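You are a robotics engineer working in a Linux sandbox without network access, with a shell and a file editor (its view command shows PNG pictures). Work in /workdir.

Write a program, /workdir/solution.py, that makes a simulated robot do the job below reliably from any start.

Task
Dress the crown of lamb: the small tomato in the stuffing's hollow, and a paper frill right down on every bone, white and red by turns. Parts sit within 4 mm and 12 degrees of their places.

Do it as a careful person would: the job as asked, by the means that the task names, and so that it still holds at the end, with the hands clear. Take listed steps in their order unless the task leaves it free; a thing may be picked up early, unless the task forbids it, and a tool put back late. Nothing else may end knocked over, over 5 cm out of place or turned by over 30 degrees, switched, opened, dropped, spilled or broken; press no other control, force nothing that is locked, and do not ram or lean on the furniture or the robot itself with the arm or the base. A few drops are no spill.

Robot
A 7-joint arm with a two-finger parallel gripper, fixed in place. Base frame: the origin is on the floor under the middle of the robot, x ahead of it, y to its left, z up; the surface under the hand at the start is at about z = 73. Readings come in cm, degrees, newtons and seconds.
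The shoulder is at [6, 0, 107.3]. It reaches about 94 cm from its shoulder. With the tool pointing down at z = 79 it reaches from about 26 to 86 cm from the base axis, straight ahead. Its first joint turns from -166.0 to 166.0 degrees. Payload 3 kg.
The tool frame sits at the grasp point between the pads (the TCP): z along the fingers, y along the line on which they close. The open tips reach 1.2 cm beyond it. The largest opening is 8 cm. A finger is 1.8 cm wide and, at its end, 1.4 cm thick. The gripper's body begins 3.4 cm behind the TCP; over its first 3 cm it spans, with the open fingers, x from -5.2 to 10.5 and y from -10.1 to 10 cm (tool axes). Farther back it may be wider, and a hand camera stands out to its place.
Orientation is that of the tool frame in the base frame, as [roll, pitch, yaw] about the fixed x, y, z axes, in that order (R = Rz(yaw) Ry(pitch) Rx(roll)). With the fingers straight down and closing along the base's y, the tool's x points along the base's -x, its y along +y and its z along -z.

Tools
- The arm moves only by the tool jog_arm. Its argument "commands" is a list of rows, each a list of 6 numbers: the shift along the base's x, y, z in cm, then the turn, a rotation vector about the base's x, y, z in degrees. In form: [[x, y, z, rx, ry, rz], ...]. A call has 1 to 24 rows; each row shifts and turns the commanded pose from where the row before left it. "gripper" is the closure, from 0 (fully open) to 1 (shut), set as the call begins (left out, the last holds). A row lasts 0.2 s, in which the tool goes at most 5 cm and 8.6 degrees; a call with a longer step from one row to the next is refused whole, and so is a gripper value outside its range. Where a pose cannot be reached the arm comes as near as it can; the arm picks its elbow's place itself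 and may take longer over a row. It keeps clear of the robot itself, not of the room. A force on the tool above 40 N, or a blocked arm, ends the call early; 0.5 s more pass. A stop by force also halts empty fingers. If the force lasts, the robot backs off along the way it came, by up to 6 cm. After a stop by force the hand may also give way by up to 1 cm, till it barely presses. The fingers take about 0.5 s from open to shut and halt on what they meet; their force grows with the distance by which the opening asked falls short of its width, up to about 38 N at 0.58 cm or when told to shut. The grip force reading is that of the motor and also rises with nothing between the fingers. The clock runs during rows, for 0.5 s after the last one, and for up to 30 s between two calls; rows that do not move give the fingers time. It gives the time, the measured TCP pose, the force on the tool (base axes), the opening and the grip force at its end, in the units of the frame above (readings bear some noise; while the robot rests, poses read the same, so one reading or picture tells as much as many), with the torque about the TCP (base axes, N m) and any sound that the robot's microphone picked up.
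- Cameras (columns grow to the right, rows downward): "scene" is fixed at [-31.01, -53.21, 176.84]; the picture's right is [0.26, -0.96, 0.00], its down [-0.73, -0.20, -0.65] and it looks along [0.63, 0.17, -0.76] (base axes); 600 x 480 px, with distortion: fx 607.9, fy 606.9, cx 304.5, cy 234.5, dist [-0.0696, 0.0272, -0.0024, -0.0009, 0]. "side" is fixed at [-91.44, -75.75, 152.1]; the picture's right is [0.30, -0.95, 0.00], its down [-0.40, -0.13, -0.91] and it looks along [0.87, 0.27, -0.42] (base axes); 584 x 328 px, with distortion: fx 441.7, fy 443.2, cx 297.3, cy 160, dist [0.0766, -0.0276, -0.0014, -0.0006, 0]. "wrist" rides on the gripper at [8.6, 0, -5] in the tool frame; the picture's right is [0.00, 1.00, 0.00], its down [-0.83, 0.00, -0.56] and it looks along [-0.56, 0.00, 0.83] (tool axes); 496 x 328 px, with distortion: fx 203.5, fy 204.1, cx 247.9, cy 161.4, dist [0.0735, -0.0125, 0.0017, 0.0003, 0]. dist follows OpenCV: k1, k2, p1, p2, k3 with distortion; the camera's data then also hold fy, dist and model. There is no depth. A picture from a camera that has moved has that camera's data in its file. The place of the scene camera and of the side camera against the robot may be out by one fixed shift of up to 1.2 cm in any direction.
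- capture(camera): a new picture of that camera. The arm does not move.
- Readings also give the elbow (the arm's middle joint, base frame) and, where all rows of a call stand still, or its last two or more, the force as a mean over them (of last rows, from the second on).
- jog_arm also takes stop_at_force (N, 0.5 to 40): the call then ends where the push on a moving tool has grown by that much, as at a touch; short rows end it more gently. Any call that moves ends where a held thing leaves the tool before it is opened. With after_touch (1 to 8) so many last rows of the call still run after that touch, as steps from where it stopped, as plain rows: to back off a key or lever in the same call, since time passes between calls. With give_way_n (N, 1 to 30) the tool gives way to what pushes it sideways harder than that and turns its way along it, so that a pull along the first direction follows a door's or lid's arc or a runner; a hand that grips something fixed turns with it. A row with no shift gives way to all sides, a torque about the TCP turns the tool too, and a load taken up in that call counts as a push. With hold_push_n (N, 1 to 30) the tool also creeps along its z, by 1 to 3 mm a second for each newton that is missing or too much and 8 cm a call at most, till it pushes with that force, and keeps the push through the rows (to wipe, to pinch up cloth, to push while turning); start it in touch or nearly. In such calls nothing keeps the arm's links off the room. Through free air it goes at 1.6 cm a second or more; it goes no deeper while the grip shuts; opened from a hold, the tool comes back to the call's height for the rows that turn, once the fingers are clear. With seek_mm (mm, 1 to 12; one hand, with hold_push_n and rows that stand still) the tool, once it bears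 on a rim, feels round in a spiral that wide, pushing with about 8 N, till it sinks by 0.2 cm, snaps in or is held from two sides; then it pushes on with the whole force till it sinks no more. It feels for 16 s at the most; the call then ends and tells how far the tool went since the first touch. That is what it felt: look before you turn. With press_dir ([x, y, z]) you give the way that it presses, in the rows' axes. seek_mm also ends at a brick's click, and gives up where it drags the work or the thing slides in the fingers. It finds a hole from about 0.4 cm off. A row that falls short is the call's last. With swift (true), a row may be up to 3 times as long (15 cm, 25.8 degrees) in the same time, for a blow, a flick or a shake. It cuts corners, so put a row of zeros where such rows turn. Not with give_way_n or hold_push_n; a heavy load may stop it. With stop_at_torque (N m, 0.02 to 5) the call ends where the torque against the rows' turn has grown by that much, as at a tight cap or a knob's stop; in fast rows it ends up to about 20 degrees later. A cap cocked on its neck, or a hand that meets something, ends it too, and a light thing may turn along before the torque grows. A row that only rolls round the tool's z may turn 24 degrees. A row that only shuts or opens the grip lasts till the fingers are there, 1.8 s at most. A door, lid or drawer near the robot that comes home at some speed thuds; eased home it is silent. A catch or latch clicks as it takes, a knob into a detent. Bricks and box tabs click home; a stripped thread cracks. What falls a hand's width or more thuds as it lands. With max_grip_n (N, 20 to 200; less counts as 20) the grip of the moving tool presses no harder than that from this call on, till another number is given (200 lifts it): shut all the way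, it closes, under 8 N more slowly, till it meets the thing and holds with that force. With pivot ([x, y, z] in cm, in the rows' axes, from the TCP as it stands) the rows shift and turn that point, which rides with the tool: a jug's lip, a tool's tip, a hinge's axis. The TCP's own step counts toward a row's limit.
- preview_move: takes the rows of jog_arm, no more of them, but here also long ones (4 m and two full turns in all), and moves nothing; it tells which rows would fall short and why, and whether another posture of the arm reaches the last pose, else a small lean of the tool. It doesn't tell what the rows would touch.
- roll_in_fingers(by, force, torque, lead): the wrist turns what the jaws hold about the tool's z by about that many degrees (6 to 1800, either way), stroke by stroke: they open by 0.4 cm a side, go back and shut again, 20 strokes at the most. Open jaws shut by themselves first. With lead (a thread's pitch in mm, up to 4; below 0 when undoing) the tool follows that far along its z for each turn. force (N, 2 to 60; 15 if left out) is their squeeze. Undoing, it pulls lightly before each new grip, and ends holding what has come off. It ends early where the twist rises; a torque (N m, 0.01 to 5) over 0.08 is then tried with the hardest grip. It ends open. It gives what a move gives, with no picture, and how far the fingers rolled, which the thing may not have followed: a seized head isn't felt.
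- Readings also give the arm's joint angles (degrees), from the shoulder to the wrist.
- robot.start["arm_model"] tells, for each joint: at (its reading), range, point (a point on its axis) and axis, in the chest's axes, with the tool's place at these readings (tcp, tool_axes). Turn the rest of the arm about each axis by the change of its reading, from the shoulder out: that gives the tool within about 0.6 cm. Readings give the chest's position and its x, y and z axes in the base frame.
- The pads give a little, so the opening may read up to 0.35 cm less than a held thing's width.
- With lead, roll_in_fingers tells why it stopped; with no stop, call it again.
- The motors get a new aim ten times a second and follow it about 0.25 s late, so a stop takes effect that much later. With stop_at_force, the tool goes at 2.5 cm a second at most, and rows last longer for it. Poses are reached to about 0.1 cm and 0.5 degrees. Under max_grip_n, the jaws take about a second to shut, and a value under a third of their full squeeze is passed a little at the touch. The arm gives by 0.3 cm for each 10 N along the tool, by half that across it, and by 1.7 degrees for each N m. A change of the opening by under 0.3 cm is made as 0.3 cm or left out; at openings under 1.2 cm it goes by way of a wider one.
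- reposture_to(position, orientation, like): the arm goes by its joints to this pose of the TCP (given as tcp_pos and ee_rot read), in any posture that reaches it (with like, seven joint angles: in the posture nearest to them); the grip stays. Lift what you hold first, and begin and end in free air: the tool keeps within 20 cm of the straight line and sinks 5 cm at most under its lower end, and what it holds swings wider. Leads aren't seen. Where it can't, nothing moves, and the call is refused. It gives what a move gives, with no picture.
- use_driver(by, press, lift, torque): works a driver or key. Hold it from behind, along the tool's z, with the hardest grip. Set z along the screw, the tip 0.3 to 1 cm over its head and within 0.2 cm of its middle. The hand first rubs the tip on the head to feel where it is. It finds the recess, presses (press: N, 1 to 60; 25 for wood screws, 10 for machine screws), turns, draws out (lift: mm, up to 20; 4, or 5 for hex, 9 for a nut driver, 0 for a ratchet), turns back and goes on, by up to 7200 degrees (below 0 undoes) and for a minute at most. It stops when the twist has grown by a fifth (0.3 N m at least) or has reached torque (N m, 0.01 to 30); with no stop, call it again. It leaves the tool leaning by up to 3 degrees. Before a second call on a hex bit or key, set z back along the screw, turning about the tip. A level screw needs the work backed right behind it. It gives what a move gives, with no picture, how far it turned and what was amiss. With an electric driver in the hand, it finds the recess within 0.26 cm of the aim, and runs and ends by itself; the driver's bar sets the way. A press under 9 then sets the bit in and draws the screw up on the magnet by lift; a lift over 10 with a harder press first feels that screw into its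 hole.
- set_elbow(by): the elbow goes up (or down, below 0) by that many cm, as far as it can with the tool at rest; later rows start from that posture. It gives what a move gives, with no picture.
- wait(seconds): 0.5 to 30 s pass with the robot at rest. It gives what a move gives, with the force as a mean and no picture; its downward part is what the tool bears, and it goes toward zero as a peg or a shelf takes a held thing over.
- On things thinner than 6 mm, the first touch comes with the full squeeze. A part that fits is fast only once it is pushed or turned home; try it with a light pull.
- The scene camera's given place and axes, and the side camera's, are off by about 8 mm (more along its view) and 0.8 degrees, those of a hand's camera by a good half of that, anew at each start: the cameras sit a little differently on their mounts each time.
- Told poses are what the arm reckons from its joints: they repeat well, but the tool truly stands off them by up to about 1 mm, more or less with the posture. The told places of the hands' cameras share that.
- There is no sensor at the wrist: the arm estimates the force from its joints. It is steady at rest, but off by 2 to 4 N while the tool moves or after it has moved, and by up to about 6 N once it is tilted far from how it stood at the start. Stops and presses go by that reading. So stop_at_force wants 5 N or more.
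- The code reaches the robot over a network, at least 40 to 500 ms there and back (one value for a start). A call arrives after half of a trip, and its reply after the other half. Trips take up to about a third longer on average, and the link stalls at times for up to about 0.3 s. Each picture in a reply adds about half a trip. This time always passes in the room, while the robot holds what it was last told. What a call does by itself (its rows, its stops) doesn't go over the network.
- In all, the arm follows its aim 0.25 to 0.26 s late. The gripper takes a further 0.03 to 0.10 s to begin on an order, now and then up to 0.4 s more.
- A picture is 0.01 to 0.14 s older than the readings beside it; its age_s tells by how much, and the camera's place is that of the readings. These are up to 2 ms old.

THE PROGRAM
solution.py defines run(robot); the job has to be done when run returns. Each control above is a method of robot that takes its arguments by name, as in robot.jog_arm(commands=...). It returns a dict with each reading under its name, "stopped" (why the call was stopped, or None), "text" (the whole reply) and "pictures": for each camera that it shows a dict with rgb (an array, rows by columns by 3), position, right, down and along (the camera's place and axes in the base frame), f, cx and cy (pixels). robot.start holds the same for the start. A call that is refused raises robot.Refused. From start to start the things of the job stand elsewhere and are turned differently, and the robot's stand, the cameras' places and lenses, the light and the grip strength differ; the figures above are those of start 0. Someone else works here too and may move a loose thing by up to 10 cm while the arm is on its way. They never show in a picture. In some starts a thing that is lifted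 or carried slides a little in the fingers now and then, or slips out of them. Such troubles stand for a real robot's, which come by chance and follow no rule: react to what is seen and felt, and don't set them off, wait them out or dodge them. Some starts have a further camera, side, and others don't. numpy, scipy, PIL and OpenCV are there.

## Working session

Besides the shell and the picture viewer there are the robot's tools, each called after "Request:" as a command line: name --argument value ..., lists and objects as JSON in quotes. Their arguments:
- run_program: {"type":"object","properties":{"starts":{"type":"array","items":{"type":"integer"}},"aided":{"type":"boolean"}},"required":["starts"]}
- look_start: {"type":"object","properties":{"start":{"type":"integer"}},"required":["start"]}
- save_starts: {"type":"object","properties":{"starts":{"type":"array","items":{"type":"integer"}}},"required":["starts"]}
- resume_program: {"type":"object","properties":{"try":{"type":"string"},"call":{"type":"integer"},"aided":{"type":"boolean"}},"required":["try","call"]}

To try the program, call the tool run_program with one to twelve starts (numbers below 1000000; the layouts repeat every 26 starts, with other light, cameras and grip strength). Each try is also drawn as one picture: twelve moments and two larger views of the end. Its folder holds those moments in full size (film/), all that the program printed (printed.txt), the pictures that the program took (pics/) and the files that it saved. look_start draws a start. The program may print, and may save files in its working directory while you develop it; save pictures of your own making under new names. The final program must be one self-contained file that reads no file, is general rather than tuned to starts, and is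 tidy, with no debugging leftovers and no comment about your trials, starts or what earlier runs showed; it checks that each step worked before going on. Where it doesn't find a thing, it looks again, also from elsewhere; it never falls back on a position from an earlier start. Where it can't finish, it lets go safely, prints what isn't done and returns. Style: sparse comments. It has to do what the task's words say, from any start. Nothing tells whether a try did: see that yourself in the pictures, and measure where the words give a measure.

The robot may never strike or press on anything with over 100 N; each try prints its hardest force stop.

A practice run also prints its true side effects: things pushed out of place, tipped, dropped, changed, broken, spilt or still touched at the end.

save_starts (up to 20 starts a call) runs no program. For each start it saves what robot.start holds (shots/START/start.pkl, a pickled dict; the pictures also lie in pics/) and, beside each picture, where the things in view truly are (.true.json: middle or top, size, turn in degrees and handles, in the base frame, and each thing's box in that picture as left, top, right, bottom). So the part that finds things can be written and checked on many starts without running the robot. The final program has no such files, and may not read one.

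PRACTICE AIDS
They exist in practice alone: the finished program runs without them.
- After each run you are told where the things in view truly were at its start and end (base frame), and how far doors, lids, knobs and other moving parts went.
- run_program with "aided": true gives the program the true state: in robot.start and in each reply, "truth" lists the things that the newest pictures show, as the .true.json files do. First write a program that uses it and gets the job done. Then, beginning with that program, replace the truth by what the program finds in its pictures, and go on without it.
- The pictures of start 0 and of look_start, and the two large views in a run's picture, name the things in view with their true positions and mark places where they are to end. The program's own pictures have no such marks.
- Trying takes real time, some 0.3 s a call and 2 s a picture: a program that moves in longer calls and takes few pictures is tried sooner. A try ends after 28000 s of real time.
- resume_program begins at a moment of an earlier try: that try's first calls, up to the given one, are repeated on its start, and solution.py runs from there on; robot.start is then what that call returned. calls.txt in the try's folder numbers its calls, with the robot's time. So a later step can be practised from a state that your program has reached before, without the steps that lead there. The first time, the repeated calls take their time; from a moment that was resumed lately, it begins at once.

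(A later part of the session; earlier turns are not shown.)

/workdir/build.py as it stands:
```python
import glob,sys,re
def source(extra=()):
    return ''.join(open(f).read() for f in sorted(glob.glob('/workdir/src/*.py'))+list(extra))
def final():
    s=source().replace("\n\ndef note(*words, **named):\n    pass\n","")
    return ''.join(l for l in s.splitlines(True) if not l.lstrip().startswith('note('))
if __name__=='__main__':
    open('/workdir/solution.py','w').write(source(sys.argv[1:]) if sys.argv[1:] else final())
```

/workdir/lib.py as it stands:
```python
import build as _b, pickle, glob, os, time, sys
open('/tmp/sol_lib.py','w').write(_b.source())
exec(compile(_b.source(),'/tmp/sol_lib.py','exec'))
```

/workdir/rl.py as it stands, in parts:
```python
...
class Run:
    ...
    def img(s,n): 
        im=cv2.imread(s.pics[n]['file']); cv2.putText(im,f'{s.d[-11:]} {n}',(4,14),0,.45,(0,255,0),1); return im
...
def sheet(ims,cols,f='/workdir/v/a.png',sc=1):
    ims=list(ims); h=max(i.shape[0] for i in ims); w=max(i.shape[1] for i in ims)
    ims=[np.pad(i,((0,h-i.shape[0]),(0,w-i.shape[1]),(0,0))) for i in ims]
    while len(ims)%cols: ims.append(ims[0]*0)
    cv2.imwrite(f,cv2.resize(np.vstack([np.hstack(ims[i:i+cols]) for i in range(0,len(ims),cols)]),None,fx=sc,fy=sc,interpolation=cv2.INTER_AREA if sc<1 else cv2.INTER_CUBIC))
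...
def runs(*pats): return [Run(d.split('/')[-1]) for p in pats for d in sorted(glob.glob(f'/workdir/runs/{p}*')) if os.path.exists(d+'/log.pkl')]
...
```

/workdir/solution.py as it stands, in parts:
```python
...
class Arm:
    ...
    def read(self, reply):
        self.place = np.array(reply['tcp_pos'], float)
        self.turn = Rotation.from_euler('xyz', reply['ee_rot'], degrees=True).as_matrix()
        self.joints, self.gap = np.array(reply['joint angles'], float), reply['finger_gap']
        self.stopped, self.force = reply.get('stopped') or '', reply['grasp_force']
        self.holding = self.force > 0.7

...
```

Request:
run_program --starts '[179,177,140,141,130,131,132,133,134,135,138,139]'

```text
start 179: the program ran to its end; ended at 1019 s after 550 calls; force stops 0; side effects: none; picture: runs/050_start179/film.png
truly, at the start (base frame, cm): paper frill middle [56.0, 27.8, 76.4], turned 90.0 degrees; paper frill middle [62.8, 35.5, 75.4], turned 67.0 degrees; paper frill middle [56.1, 22.2, 76.4], turned 90.0 degrees; paper frill middle [67.7, 22.2, 76.4], turned 90.0 degrees; paper frill middle [46.5, 6.6, 75.4], turned 44.0 degrees; paper frill middle [68.2, 15.4, 76.4], turned -163.0 degrees; paper frill middle [54.9, 33.9, 75.4], turned -103.0 degrees; paper frill middle [80.0, 32.9, 75.4], turned -170.0 degrees; paper frill middle [61.9, 22.2, 76.4], turned 90.0 degrees; paper frill middle [73.5, 22.2, 76.4], turned 90.0 degrees; paper frill middle [62.1, 11.7, 75.0], turned -2.0 degrees; paper frill middle [73.5, 16.6, 76.4], turned 90.0 degrees; small tomato middle [62.7, -21.3, 74.8], turned 101.0 degrees; lamb crown roast middle [64.5, -3.0, 80.5], turned -90.0 degrees; serving platter middle [64.5, -3.0, 74.0],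 turned 90.0 degrees
truly, at the end (base frame, cm): paper frill middle [72.8, -3.0, 86.7], turned 53.0 degrees; paper frill middle [57.3, -7.1, 86.7], turned 65.0 degrees; paper frill middle [60.3, 4.2, 86.7], turned -36.0 degrees; paper frill middle [71.6, 1.1, 86.7], turned 67.0 degrees; paper frill middle [68.6, -10.2, 86.7], turned 113.0 degrees; paper frill middle [71.5, -7.1, 86.7], turned -45.0 degrees; paper frill middle [60.3, -10.2, 86.7], turned 78.0 degrees; paper frill middle [57.3, 1.1, 86.7], turned -99.0 degrees; paper frill middle [68.6, 4.2, 86.7], turned 83.0 degrees; paper frill middle [64.5, -11.3, 86.7], turned 98.0 degrees; paper frill middle [56.2, -2.9, 86.7], turned 164.0 degrees; paper frill middle [64.5, 5.3, 86.7], turned 30.0 degrees; small tomato middle [64.4, -3.1, 83.9], turned -42.0 degrees; lamb crown roast middle [64.5, -3.0, 80.5], turned -90.0 degrees; serving platter middle [64.5, -3.0, 74.0], turned 90.0 degrees
Looking again: a frill is not where it was put.
Looking again: the crown is no longer where it was.
The crown is dressed.

start 177: the program ran to its end; ended at 662 s after 371 calls; force stops 0; side effects: none; picture: runs/050_start177/film.png
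truly, at the start (base frame, cm): paper frill middle [54.8, 32.6, 76.4], turned 90.0 degrees; paper frill middle [65.0, 32.9, 76.4], turned 174.0 degrees; paper frill middle [54.8, 27.0, 76.4], turned 90.0 degrees; paper frill middle [66.4, 27.0, 76.4], turned 90.0 degrees; paper frill middle [37.9, 15.5, 75.4], turned 24.0 degrees; paper frill middle [66.4, 21.4, 76.4], turned 90.0 degrees; paper frill middle [60.6, 32.6, 76.4], turned 90.0 degrees; paper frill middle [85.4, 34.1, 75.4], turned -162.0 degrees; paper frill middle [60.6, 27.0, 76.4], turned 90.0 degrees; paper frill middle [72.2, 27.0, 76.4], turned 90.0 degrees; paper frill middle [60.6, 21.4, 76.4], turned 90.0 degrees; paper frill middle [72.2, 21.4, 76.4], turned 90.0 degrees; small tomato middle [46.1, -4.9, 74.8], turned -15.0 degrees; drip cup middle [53.7, -26.1, 74.8], turned 90.0 degrees; lamb crown roast middle [64.5, 2.0, 80.5], turned -90.0 degrees; drip cup middle [61.3, -26.1, 74.8], turned 90.0 degrees
truly, at the end (base frame, cm): paper frill middle [60.4, 9.3, 86.7], turned 137.0 degrees; paper frill middle [57.4, -1.9, 86.7], turned 177.0 degrees; paper frill middle [68.7, 9.2, 86.7], turned 60.0 degrees; paper frill middle [64.6, 10.3, 86.7], turned 121.0 degrees; paper frill middle [56.3, 2.1, 86.7], turned -88.0 degrees; paper frill middle [71.7, 6.1, 86.7], turned 82.0 degrees; paper frill middle [60.4, -5.1, 86.7], turned -119.0 degrees; paper frill middle [57.5, 6.2, 86.7], turned 19.0 degrees; paper frill middle [72.8, 2.1, 86.7], turned 61.0 degrees; paper frill middle [64.5, -6.1, 86.7], turned 113.0 degrees; paper frill middle [68.6, -5.2, 86.7], turned 136.0 degrees; paper frill middle [71.6, -2.2, 86.7], turned 174.0 degrees; small tomato middle [64.6, 2.0, 83.9],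 turned -15.0 degrees; drip cup middle [53.7, -26.1, 74.8], turned 90.0 degrees; lamb crown roast middle [64.5, 2.0, 80.5], turned -90.0 degrees; drip cup middle [61.3, -26.1, 74.8], turned 90.0 degrees
The crown is dressed.

start 140: the program ran to its end; ended at 617 s after 365 calls; force stops 0; side effects: none; picture: runs/050_start140/film.png
truly, at the start (base frame, cm): paper frill middle [14.9, 39.9, 75.4], turned 32.0 degrees; paper frill middle [22.6, 75.1, 76.4], turned 136.0 degrees; paper frill middle [18.5, 62.9, 76.4], turned 136.0 degrees; paper frill middle [26.6, 71.2, 76.4], turned 136.0 degrees; paper frill middle [26.0, 44.1, 75.4], turned 32.0 degrees; paper frill middle [30.6, 67.3, 76.4], turned 136.0 degrees; paper frill middle [16.8, 69.4, 76.4], turned 172.0 degrees; paper frill middle [28.5, 80.8, 76.4], turned 25.0 degrees; paper frill middle [22.5, 67.0, 76.4], turned 136.0 degrees; paper frill middle [30.6, 75.3, 76.4], turned 136.0 degrees; paper frill middle [36.2, 62.9, 75.4], turned 45.0 degrees; paper frill middle [36.9, 71.9, 76.4], turned -127.0 degrees; small tomato middle [43.6, 27.7, 74.8], turned 155.0 degrees
truly, at the end (base frame, cm): paper frill middle [45.6, 58.6, 86.7], turned -171.0 degrees; paper frill middle [49.7, 58.5, 86.7], turned -2.0 degrees; paper frill middle [55.8, 48.5, 86.7], turned -171.0 degrees; paper frill middle [53.6, 44.8, 86.7], turned 167.0 degrees; paper frill middle [41.9, 44.7, 86.7], turned 128.0 degrees; paper frill middle [39.8, 48.5, 86.7], turned -66.0 degrees; paper frill middle [53.5, 56.4, 86.7], turned 119.0 degrees; paper frill middle [55.6, 52.7, 86.7], turned 2.0 degrees; paper frill middle [39.7, 52.8, 86.7], turned -170.0 degrees; paper frill middle [45.6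, 42.7, 86.7], turned -72.0 degrees; paper frill middle [49.9, 42.6, 86.7], turned 52.0 degrees; paper frill middle [41.9, 56.4, 86.7], turned -115.0 degrees; small tomato middle [47.7, 50.6, 83.9], turned -2.0 degrees
The crown is dressed.

start 141: the program ran to its end; ended at 665 s after 343 calls; force stops 0; side effects: none; picture: runs/050_start141/film.png
truly, at the start (base frame, cm): paper frill middle [54.9, 26.4, 76.4], turned 90.0 degrees; paper frill middle [66.5, 26.5, 76.4], turned 90.0 degrees; paper frill middle [54.9, 20.8, 76.4], turned 90.0 degrees; paper frill middle [66.5, 20.9, 76.4], turned 90.0 degrees; paper frill middle [41.5, 4.5, 75.4], turned 84.0 degrees; paper frill middle [66.5, 15.3, 76.4], turned 90.0 degrees; paper frill middle [60.7, 26.4, 76.4], turned 90.0 degrees; paper frill middle [59.6, 35.1, 75.4], turned -46.0 degrees; paper frill middle [60.7, 20.8, 76.4], turned 90.0 degrees; paper frill middle [72.3, 20.9, 76.4], turned 90.0 degrees; paper frill middle [60.7, 15.2, 76.4], turned 90.0 degrees; paper frill middle [72.3, 15.3, 76.4], turned 90.0 degrees; small tomato middle [47.1, -19.0, 74.8], turned 0.0 degrees; frill board middle [63.6, 20.8, 74.3], turned -90.0 degrees
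truly, at the end (base frame, cm): paper frill middle [60.3, -10.1, 86.7], turned -68.0 degrees; paper frill middle [71.7, 1.2, 86.7], turned 76.0 degrees; paper frill middle [68.6, -10.1, 86.7], turned 44.0 degrees; paper frill middle [57.3, -7.0, 86.7], turned 21.0 degrees; paper frill middle [56.2, -2.9, 86.7], turned 165.0 degrees; paper frill middle [71.7, -7.1, 86.7], turned -163.0 degrees; paper frill middle [60.4, 4.3, 86.7], turned 144.0 degrees; paper frill middle [57.4, 1.1, 86.7], turned -76.0 degrees; paper frill middle [68.6, 4.2, 86.7], turned 83.0 degrees; paper frill middle [64.5, -11.2, 86.7], turned 112.0 degrees; paper frill middle [72.8, -2.9, 86.7], turned 62.0 degrees; paper frill middle [64.5, 5.4, 86.7], turned 39.0 degrees; small tomato middle [64.6, -2.7, 83.9], turned -123.0 degrees; frill board middle [63.6, 20.8, 74.3], turned -90.0 degrees
The crown is dressed.

start 130: the program ran to its end; ended at 610 s after 338 calls; force stops 0; side effects: none; picture: runs/050_start130/film.png
truly, at the start (base frame, cm): paper frill middle [58.3, -19.2, 76.4], turned 45.0 degrees; paper frill middle [66.5, -27.4, 76.4], turned 45.0 degrees; paper frill middle [55.9, -25.1, 76.4], turned -147.0 degrees; paper frill middle [62.5, -31.4, 76.4], turned 45.0 degrees; paper frill middle [41.2, -19.1, 75.4], turned 36.0 degrees; paper frill middle [58.5, -35.4, 76.4], turned 45.0 degrees; paper frill middle [62.4, -23.3, 76.4], turned 45.0 degrees; paper frill middle [77.9, -32.6, 75.4], turned 125.0 degrees; paper frill middle [58.8, -28.9, 76.4], turned -11.0 degrees; paper frill middle [66.6, -35.5, 76.4], turned 45.0 degrees; paper frill middle [54.4, -31.3, 76.4], turned 45.0 degrees; paper frill middle [62.6, -39.5, 76.4],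 turned 45.0 degrees; small tomato middle [21.6, -42.4, 74.8], turned 56.0 degrees
truly, at the end (base frame, cm): paper frill middle [49.3, -53.6, 86.7], turned -142.0 degrees; paper frill middle [41.4, -39.9, 86.7], turned -98.0 degrees; paper frill middle [35.5, -49.9, 86.7], turned 77.0 degrees; paper frill middle [49.3, -41.9, 86.7], turned 59.0 degrees; paper frill middle [37.6, -41.9, 86.7], turned 10.0 degrees; paper frill middle [45.6, -55.8, 86.7], turned 137.0 degrees; paper frill middle [51.5, -45.6, 86.7], turned 14.0 degrees; paper frill middle [35.6, -45.6, 86.7], turned -174.0 degrees; paper frill middle [45.7, -39.7, 86.7], turned -40.0 degrees; paper frill middle [37.6, -53.6, 86.7], turned 60.0 degrees; paper frill middle [41.3, -55.8, 86.7], turned 84.0 degrees; paper frill middle [51.5, -49.9, 86.7], turned -30.0 degrees; small tomato middle [43.5, -47.9, 83.9], turned -27.0 degrees
The crown is dressed.

start 131: the program ran to its end; ended at 649 s after 338 calls; force stops 0; side effects: none; picture: runs/050_start131/film.png
truly, at the start (base frame, cm): paper frill middle [22.8, 61.8, 76.4], turned 135.0 degrees; paper frill middle [34.0, 72.3, 76.4], turned 120.0 degrees; paper frill middle [26.7, 57.8, 76.4], turned 135.0 degrees; paper frill middle [34.9, 66.0, 76.4], turned 135.0 degrees; paper frill middle [28.0, 42.7, 75.4], turned 3.0 degrees; paper frill middle [38.9, 62.1, 76.4], turned 135.0 degrees; paper frill middle [26.9, 65.9, 76.4], turned 135.0 degrees; paper frill middle [40.3, 79.0, 75.4], turned -40.0 degrees; paper frill middle [30.8, 61.9, 76.4], turned 135.0 degrees; paper frill middle [46.8, 71.2, 75.4], turned 126.0 degrees; paper frill middle [35.8, 53.7, 75.4], turned 35.0 degrees; paper frill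 middle [44.1, 66.8, 76.4], turned 151.0 degrees; small tomato middle [67.1, 35.4, 74.8], turned 162.0 degrees; drip cup middle [63.5, 19.5, 74.8], turned 135.0 degrees; drip cup middle [68.5, 14.5, 74.8], turned 135.0 degrees
truly, at the end (base frame, cm): paper frill middle [49.2, 55.0, 86.7], turned 130.0 degrees; paper frill middle [59.3, 49.2, 86.7], turned 38.0 degrees; paper frill middle [53.5, 39.0, 86.7], turned 130.0 degrees; paper frill middle [53.5, 54.9, 86.7], turned -122.0 degrees; paper frill middle [57.2, 52.9, 86.7], turned -117.0 degrees; paper frill middle [45.5, 52.8, 86.7], turned -178.0 degrees; paper frill middle [59.3, 44.9, 86.7], turned -117.0 degrees; paper frill middle [49.2, 39.0, 86.7], turned 78.0 degrees; paper frill middle [43.3, 49.2, 86.7], turned -172.0 degrees; paper frill middle [43.5, 44.9, 86.7], turned 11.0 degrees; paper frill middle [45.5, 41.1, 86.7], turned 19.0 degrees; paper frill middle [57.1, 41.2, 86.7], turned 107.0 degrees; small tomato middle [51.5, 47.0, 83.9], turned 35.0 degrees; drip cup middle [63.5, 19.5, 74.8], turned 135.0 degrees; drip cup middle [68.5, 14.5, 74.8], turned 135.0 degrees
The crown is dressed.

start 132: the program ran to its end; ended at 681 s after 343 calls; force stops 0; side effects: none; picture: runs/050_start132/film.png
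truly, at the start (base frame, cm): paper frill middle [26.3, 65.3, 76.4], turned 135.0 degrees; paper frill middle [34.5, 73.5, 76.4], turned 135.0 degrees; paper frill middle [30.3, 61.4, 76.4], turned 135.0 degrees; paper frill middle [38.5, 69.6, 76.4], turned 135.0 degrees; paper frill middle [31.4, 50.8, 75.4], turned -174.0 degrees; paper frill middle [42.4, 65.6, 76.4], turned 135.0 degrees; paper frill middle [30.4, 69.4, 76.4], turned 135.0 degrees; paper frill middle [33.2, 80.7, 75.4], turned 161.0 degrees; paper frill middle [35.6, 66.2, 76.4], turned 4.0 degrees; paper frill middle [42.6, 73.7, 76.4], turned 135.0 degrees; paper frill middle [37.1, 58.0, 76.4], turned 85.0 degrees; paper frill middle [46.5, 69.7, 76.4], turned 135.0 degrees; small tomato middle [43.6, 31.0, 74.8], turned 37.0 degrees; drip cup middle [67.0, 23.0, 74.8], turned 135.0 degrees; lamb crown roast middle [54.8, 50.6, 80.5], turned -45.0 degrees; drip cup middle [72.4, 28.4, 74.8], turned 135.0 degrees
truly, at the end (base frame, cm): paper frill middle [62.9, 48.5, 86.7], turned -13.0 degrees; paper frill middle [49.0, 56.5, 86.7], turned 68.0 degrees; paper frill middle [60.7, 56.5, 86.7], turned -109.0 degrees; paper frill middle [46.9, 48.4, 86.7], turned -134.0 degrees; paper frill middle [57.1, 42.6, 86.7], turned 135.0 degrees; paper frill middle [60.7, 44.8, 86.7], turned 167.0 degrees; paper frill middle [52.7, 58.6, 86.7], turned 9.0 degrees; paper frill middle [57.0, 58.5, 86.7], turned 54.0 degrees; paper frill middle [46.8, 52.8, 86.7], turned 36.0 degrees; paper frill middle [62.8, 52.7, 86.7], turned -166.0 degrees; paper frill middle [49.1, 44.8, 86.7], turned 62.0 degrees; paper frill middle [52.8, 42.7, 86.7], turned -44.0 degrees; small tomato middle [54.9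, 50.7, 83.9], turned -23.0 degrees; drip cup middle [67.0, 23.0, 74.8], turned 135.0 degrees; lamb crown roast middle [54.8, 50.6, 80.5], turned -45.0 degrees; drip cup middle [72.4, 28.4, 74.8], turned 135.0 degrees
The crown is dressed.

start 133: the program ran to its end; ended at 640 s after 346 calls; force stops 0; side effects: none; picture: runs/050_start133/film.png
truly, at the start (base frame, cm): paper frill middle [27.4, 60.2, 76.4], turned 139.0 degrees; paper frill middle [35.1, 68.9, 76.4], turned 139.0 degrees; paper frill middle [31.6, 56.5, 76.4], turned 139.0 degrees; paper frill middle [39.3, 65.2, 76.4], turned 139.0 degrees; paper frill middle [28.9, 35.3, 75.4], turned 101.0 degrees; paper frill middle [43.5, 61.5, 76.4], turned 139.0 degrees; paper frill middle [31.2, 64.5, 76.4], turned 139.0 degrees; paper frill middle [40.0, 75.3, 76.4], turned 112.0 degrees; paper frill middle [35.5, 60.8, 76.4], turned 139.0 degrees; paper frill middle [43.1, 69.6, 76.4], turned 139.0 degrees; paper frill middle [39.7, 57.1, 76.4], turned 139.0 degrees; paper frill middle [46.5, 64.9, 76.4], turned -20.0 degrees; small tomato middle [50.3, 22.1, 74.8], turned 126.0 degrees
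truly, at the end (base frame, cm): paper frill middle [49.0, 37.6, 86.7], turned -165.0 degrees; paper frill middle [46.9, 41.5, 86.7], turned -110.0 degrees; paper frill middle [62.8, 41.3, 86.7], turned -167.0 degrees; paper frill middle [60.6, 37.6, 86.7], turned 171.0 degrees; paper frill middle [52.7, 51.5, 86.7], turned -82.0 degrees; paper frill middle [49.1, 49.4, 86.7], turned 150.0 degrees; paper frill middle [60.7, 49.3, 86.7], turned 110.0 degrees; paper frill middle [62.8, 45.7, 86.7], turned 90.0 degrees; paper frill middle [57.0, 35.5, 86.7], turned 134.0 degrees; paper frill middle [57.0, 51.5, 86.7], turned 153.0 degrees; paper frill middle [46.8, 45.7, 86.7], turned -167.0 degrees; paper frill middle [52.8, 35.5, 86.7], turned 121.0 degrees; small tomato middle [54.9, 43.6, 83.9], turned -17.0 degrees
The crown is dressed.

start 134: the program ran to its end; ended at 689 s after 356 calls; force stops 0; side effects: none; picture: runs/050_start134/film.png
truly, at the start (base frame, cm): paper frill middle [15.7, 68.9, 76.4], turned 135.0 degrees; paper frill middle [23.9, 77.1, 76.4], turned 135.0 degrees; paper frill middle [19.7, 64.9, 76.4], turned 135.0 degrees; paper frill middle [27.9, 73.1, 76.4], turned 135.0 degrees; paper frill middle [19.1, 47.7, 75.4], turned -170.0 degrees; paper frill middle [31.8, 69.2, 76.4], turned 135.0 degrees; paper frill middle [19.8, 73.0, 76.4], turned 135.0 degrees; paper frill middle [17.3, 80.9, 75.4], turned -96.0 degrees; paper frill middle [23.8, 69.0, 76.4], turned 135.0 degrees; paper frill middle [32.0, 77.2, 76.4], turned 135.0 degrees; paper frill middle [28.0, 46.6, 75.4], turned 72.0 degrees; paper frill middle [35.9, 73.3, 76.4], turned 135.0 degrees; small tomato middle [43.2, 30.8, 74.8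], turned -139.0 degrees
truly, at the end (base frame, cm): paper frill middle [36.3, 56.1, 86.7], turned -179.0 degrees; paper frill middle [38.5, 59.9, 86.7], turned 60.0 degrees; paper frill middle [52.2, 51.9, 86.7], turned -171.0 degrees; paper frill middle [36.4, 51.8, 86.7], turned -135.0 degrees; paper frill middle [50.1, 59.9, 86.7], turned 128.0 degrees; paper frill middle [50.1, 48.2, 86.7], turned 167.0 degrees; paper frill middle [46.4, 46.1, 86.7], turned 129.0 degrees; paper frill middle [46.4, 62.0, 86.7], turned 140.0 degrees; paper frill middle [42.0, 62.1, 86.7], turned 129.0 degrees; paper frill middle [52.3, 56.2, 86.7], turned 133.0 degrees; paper frill middle [38.4, 48.1, 86.7], turned 150.0 degrees; paper frill middle [42.1, 46.1, 86.7], turned 179.0 degrees; small tomato middle [44.3, 54.0, 83.9], turned 101.0 degrees
The crown is dressed.

start 135: the program ran to its end; ended at 593 s after 346 calls; force stops 0; side effects: none; picture: runs/050_start135/film.png
truly, at the start (base frame, cm): paper frill middle [21.6, 59.2, 76.4], turned 137.0 degrees; paper frill middle [25.8, 67.3, 76.4], turned 144.0 degrees; paper frill middle [25.7, 55.3, 76.4], turned 137.0 degrees; paper frill middle [33.7, 63.8, 76.4], turned 137.0 degrees; paper frill middle [29.8, 51.5, 76.4], turned 137.0 degrees; paper frill middle [37.7, 60.0, 76.4], turned 137.0 degrees; paper frill middle [28.4, 78.3, 75.4], turned 68.0 degrees; paper frill middle [36.1, 82.4, 75.4], turned -96.0 degrees; paper frill middle [29.7, 59.6, 76.4], turned 137.0 degrees; paper frill middle [37.6, 68.0, 76.4], turned 137.0 degrees; paper frill middle [33.8, 55.7, 76.4], turned 137.0 degrees; paper frill middle [44.3, 65.1, 76.4], turned -28.0 degrees; small tomato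 middle [64.1, 31.6, 74.8], turned 111.0 degrees; frill board middle [31.7, 61.7, 74.3], turned -43.0 degrees
truly, at the end (base frame, cm): paper frill middle [49.1, 55.0, 86.7], turned 131.0 degrees; paper frill middle [59.3, 49.1, 86.7], turned 127.0 degrees; paper frill middle [43.3, 49.2, 86.7], turned -169.0 degrees; paper frill middle [53.4, 55.0, 86.7], turned -142.0 degrees; paper frill middle [53.5, 39.0, 86.7], turned 131.0 degrees; paper frill middle [57.0, 41.3, 86.7], turned -176.0 degrees; paper frill middle [57.2, 52.9, 86.7], turned -30.0 degrees; paper frill middle [49.1, 39.2, 86.7], turned -43.0 degrees; paper frill middle [45.5, 41.3, 86.7], turned 143.0 degrees; paper frill middle [43.3, 45.0, 86.7], turned 114.0 degrees; paper frill middle [59.3, 44.9, 86.7], turned -170.0 degrees; paper frill middle [45.4, 52.8, 86.7], turned 20.0 degrees; small tomato middle [51.3, 47.2, 83.9], turned 119.0 degrees; frill board middle [31.7, 61.7, 74.3], turned -43.0 degrees
The crown is dressed.

start 138: the program ran to its end; ended at 758 s after 446 calls; force stops 0; side effects: none; picture: runs/050_start138/film.png
truly, at the start (base frame, cm): paper frill middle [57.0, 51.9, 76.4], turned 84.0 degrees; paper frill middle [68.5, 50.6, 76.4], turned 84.0 degrees; paper frill middle [56.4, 46.3, 76.4], turned 84.0 degrees; paper frill middle [67.9, 45.1, 76.4], turned 84.0 degrees; paper frill middle [43.4, 31.1, 75.4], turned -49.0 degrees; paper frill middle [67.3, 39.5, 76.4], turned 84.0 degrees; paper frill middle [62.8, 51.2, 76.4], turned 84.0 degrees; paper frill middle [74.3, 50.0, 76.4], turned 84.0 degrees; paper frill middle [62.2, 45.7, 76.4], turned 84.0 degrees; paper frill middle [73.7, 44.4, 76.4], turned 84.0 degrees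; paper frill middle [57.9, 35.1, 74.1], turned 18.0 degrees; paper frill middle [73.1, 38.9, 76.4], turned 84.0 degrees; small tomato middle [46.9, 10.2, 74.8], turned 103.0 degrees; frill board middle [65.0, 45.4, 74.3], turned -96.0 degrees
truly, at the end (base frame, cm): paper frill middle [71.7, 12.9, 86.7], turned -110.0 degrees; paper frill middle [60.3, 24.2, 86.7], turned 76.0 degrees; paper frill middle [71.7, 21.1, 86.7], turned 68.0 degrees; paper frill middle [68.6, 24.1, 86.7], turned 76.0 degrees; paper frill middle [64.4, 8.7, 86.7], turned 20.0 degrees; paper frill middle [72.7, 16.9, 86.7], turned 62.0 degrees; paper frill middle [64.4, 25.3, 86.7], turned 8.0 degrees; paper frill middle [60.3, 9.8, 86.7], turned -149.0 degrees; paper frill middle [57.3, 21.1, 86.7], turned 153.0 degrees; paper frill middle [56.2, 17.0, 86.7], turned -52.0 degrees; paper frill middle [57.3, 12.9, 86.7], turned -121.0 degrees; paper frill middle [68.5, 9.8, 86.7], turned 146.0 degrees; small tomato middle [64.4, 17.0, 83.9], turned 59.0 degrees; frill board middle [65.0, 45.4, 74.3], turned -96.0 degrees
Looking again: a thing is no longer where it was.
The crown is dressed.

start 139: the program ran to its end; ended at 578 s after 330 calls; force stops 0; side effects: none; picture: runs/050_start139/film.png
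truly, at the start (base frame, cm): paper frill middle [56.4, 26.0, 76.4], turned 90.0 degrees; paper frill middle [66.6, 26.9, 76.4], turned 24.0 degrees; paper frill middle [56.4, 20.4, 76.4], turned 90.0 degrees; paper frill middle [68.0, 20.5, 76.4], turned 90.0 degrees; paper frill middle [45.5, 5.5, 75.4], turned 60.0 degrees; paper frill middle [68.0, 14.9, 76.4], turned 90.0 degrees; paper frill middle [46.0, 24.2, 75.4], turned 97.0 degrees; paper frill middle [68.4, 34.1, 75.4], turned -76.0 degrees; paper frill middle [62.2, 20.5, 76.4], turned 90.0 degrees; paper frill middle [73.8, 20.5, 76.4], turned 90.0 degrees; paper frill middle [62.2, 14.9, 76.4], turned 90.0 degrees; paper frill middle [73.8, 14.9, 76.4], turned 90.0 degrees; small tomato middle [45.6, -13.6, 74.8], turned 80.0 degrees; lamb crown roast middle [64.5, -3.0, 80.5], turned -90.0 degrees
truly, at the end (base frame, cm): paper frill middle [64.5, 5.3, 86.7], turned 123.0 degrees; paper frill middle [60.4, 4.0, 86.7], turned 62.0 degrees; paper frill middle [71.7, 1.1, 86.7], turned -70.0 degrees; paper frill middle [68.6, 4.1, 86.7], turned 105.0 degrees; paper frill middle [57.3, -7.2, 86.7], turned 45.0 degrees; paper frill middle [60.4, -10.2, 86.7], turned -9.0 degrees; paper frill middle [57.3, 1.0, 86.7], turned 97.0 degrees; paper frill middle [56.3, -3.0, 86.7], turned -92.0 degrees; paper frill middle [64.5, -11.3, 86.7], turned 113.0 degrees; paper frill middle [72.7, -3.1, 86.7], turned 62.0 degrees; paper frill middle [71.7, -7.1, 86.7], turned 62.0 degrees; paper frill middle [68.6, -10.2, 86.7], turned 174.0 degrees; small tomato middle [64.4, -3.1, 83.9], turned 147.0 degrees; lamb crown roast middle [64.5, -3.0, 80.5], turned -90.0 degrees
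The crown is dressed.
```

```bash
cd /workdir && grep -c LEANT runs/050_*/notes.txt | tr '\n' ' '; grep -h -E "LEANT|   call" runs/050_*/notes.txt | cut -c1-150; grep -B5 -A1 TROUBLE runs/050_start179/notes.txt | grep -v examined| cut -c1-150; grep -E "move .*(skew|->\[)" runs/050_start179/notes.txt | cut -c1-150; python - <<'EOF'
from rl import *
ims=[]
for R in runs('050'):
    print(R.d[-3:],sum(e['kind']=='jog' and e['name']=='reposture_to' for e in R.log),end='; ')
    ims.append(R.img(sorted(R.pics)[-1]))
sheet(ims,4,sc=.85)
EOF
```

```text
runs/050_start130/notes.txt:0 runs/050_start131/notes.txt:0 runs/050_start132/notes.txt:0 runs/050_start133/notes.txt:0 runs/050_start134/notes.txt:0 runs/050_start135/notes.txt:0 runs/050_start138/notes.txt:0 runs/050_start139/notes.txt:0 runs/050_start140/notes.txt:0 runs/050_start141/notes.txt:0 runs/050_start177/notes.txt:0 runs/050_start179/notes.txt:0    call 76 jog_arm stopped in row 1: the held thing left the tool;  at [50.43, 22.2, 75.59] []
   call 134 jog_arm stopped in row 10: the force on the tool changed at [59.56, 44.84, 88.28] []
   call 117 jog_arm stopped in row 10: the force on the tool changed at [39.38, 52.93, 88.22] []
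   call 139 jog_arm stopped in row 10: the force on the tool changed at [49.9, 42.35, 88.31] []
   call 75 jog_arm stopped in row 10: the held thing left the tool; at [52.3, -15.89, 95.31] []
   call 83 jog_arm stopped in row 1: the held thing left the tool;  at [46.37, -4.78, 75.72] []
   call 88 jog_arm stopped in row 1: the held thing left the tool;  at [64.74, 2.21, 84.8] []
   call 314 jog_arm stopped in row 13: the force on the tool changed at [85.28, 34.58, 79.28] []
 333 t645/593 left gap 3.64 f 0.0
 333 t645/603 move red [80.  32.7 75.4] ax[-0. -0.  1.] skew-28 a-5 t28/28 ->[ 38.4 -35.1  75.6] c3.8
 337 t664/612 hover thing [79.96 32.69 75.4 ] seen [79.96 32.81 75.4 ] share 0.52 fill 1.0
 337 t672/615 gripped gap 2.48 f 6.5
 357 t705/637 TROUBLE a frill is not where it was put
 372 t732/652 crown [64.32 -3.17 -0.39 64.37 -3.15] [ 0.23 -0.2  -1.15 -0.13 -0.15  0.18] 0.71
--
 425 t799/696 move red [ 38.1 -35.1  75.4] ax[0. 0. 1.] head a10 t10/15 ->5 c0.0
 430 t811/702 hover thing [ 38.11 -35.1   75.4 ] seen [ 38.14 -35.15  75.4 ] share 0.66 fill 0.97
 430 t817/705 gripped gap 2.42 f 4.5
 438 t829/715 arrived gap 2.42 f 6.6
 438 t829/715  ok stands clear 1.09
 438 t830/716 TROUBLE the crown is no longer where it was
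 460 t872/743 crown [64.31 -3.18 -0.35 64.36 -3.17] [ 0.23 -0.21 -1.15 -0.12 -0.15  0.18] 0.72
  72 t115/157 move tomato [ 62.5 -21.5  74.8] ax[0. 0. 1.] head a0 t0/0 ->[64.4 -3.1 84.1] c1.4
 197 t373/402 move white [62.  11.6 75. ] ax[-0.03 -0.84  0.54] tube a-53 t5/30 ->[ 39.2 -33.8  74.2] c5.1
 333 t645/603 move red [80.  32.7 75.4] ax[-0. -0.  1.] skew-28 a-5 t28/28 ->[ 38.4 -35.1  75.6] c3.8
130 4; 131 5; 132 6; 133 11; 134 5; 135 10; 138 5; 139 4; 140 13; 141 2; 177 6; 179 11; 
```

View /workdir/v/a.png

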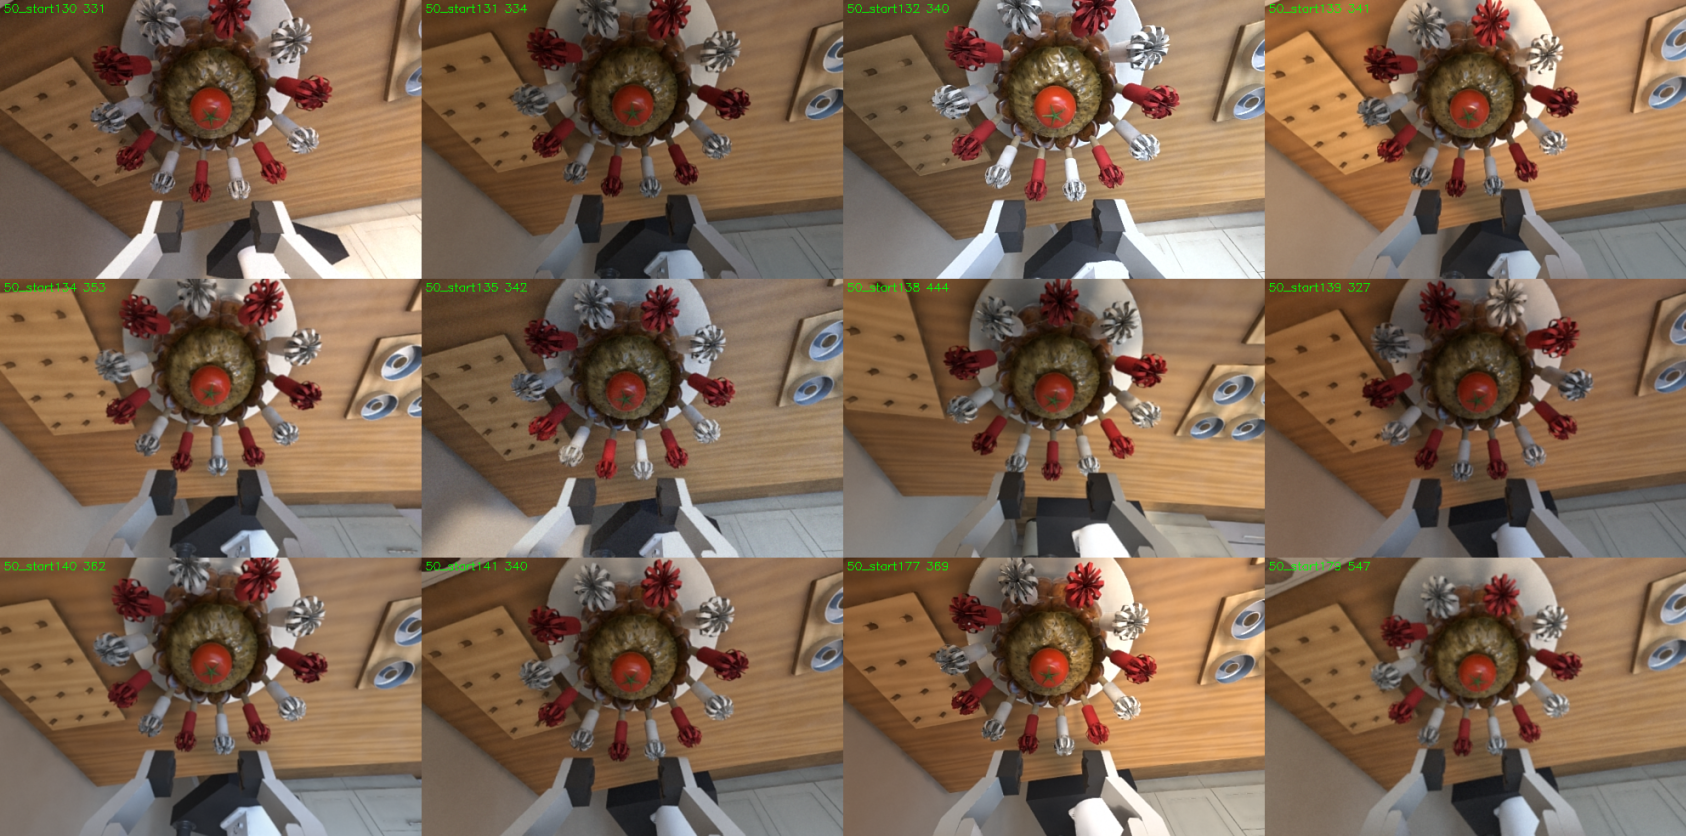

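```bash
cd /workdir && python build.py && python -c "import solution; print(solution.run)" && wc -l solution.py && grep -n "note(" solution.py; awk 'length>120' solution.py | wc -l; grep -nE "open\(|pickle|truth|start[0-9]" solution.py; grep -n "^\s*#" solution.py; cp solution.py old/final_v3.py; cp -r src old/src_050; python - <<'EOF'
import ast,re
src=open('/workdir/solution.py').read(); t=ast.parse(src)
names=[n.name for n in ast.walk(t) if isinstance(n,(ast.FunctionDef,ast.ClassDef))]+[x.id for n in t.body if isinstance(n,ast.Assign) for tg in n.targets for x in ast.walk(tg) if isinstance(x,ast.Name)]
print('unused:',[n for n in names if len(re.findall(r'\b'+n+r'\b',src))<2])
for f in ast.walk(t):
    if isinstance(f,ast.FunctionDef):
        st={x.id for x in ast.walk(f) if isinstance(x,ast.Name) and isinstance(x.ctx,ast.Store)}|{a.arg for a in f.args.args}; ld={x.id for x in ast.walk(f) if isinstance(x,ast.Name) and isinstance(x.ctx,ast.Load)}
        if st-ld-{'_','self'}: print(f.name,st-ld-{'_','self'})
EOF
```

```text
<function run at 0x7ff7e77184a0>
1836 solution.py
0
20:# Sizes of the things; heights are over the table.
32:# The hand as boxes in the tool frame, by lowest and highest corner; a finger's y counts from its pad.
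39:# Pixels by which each colour seems to spread past its true border.
unused: []
raised_points {'layer'}
put {'_axis'}
```

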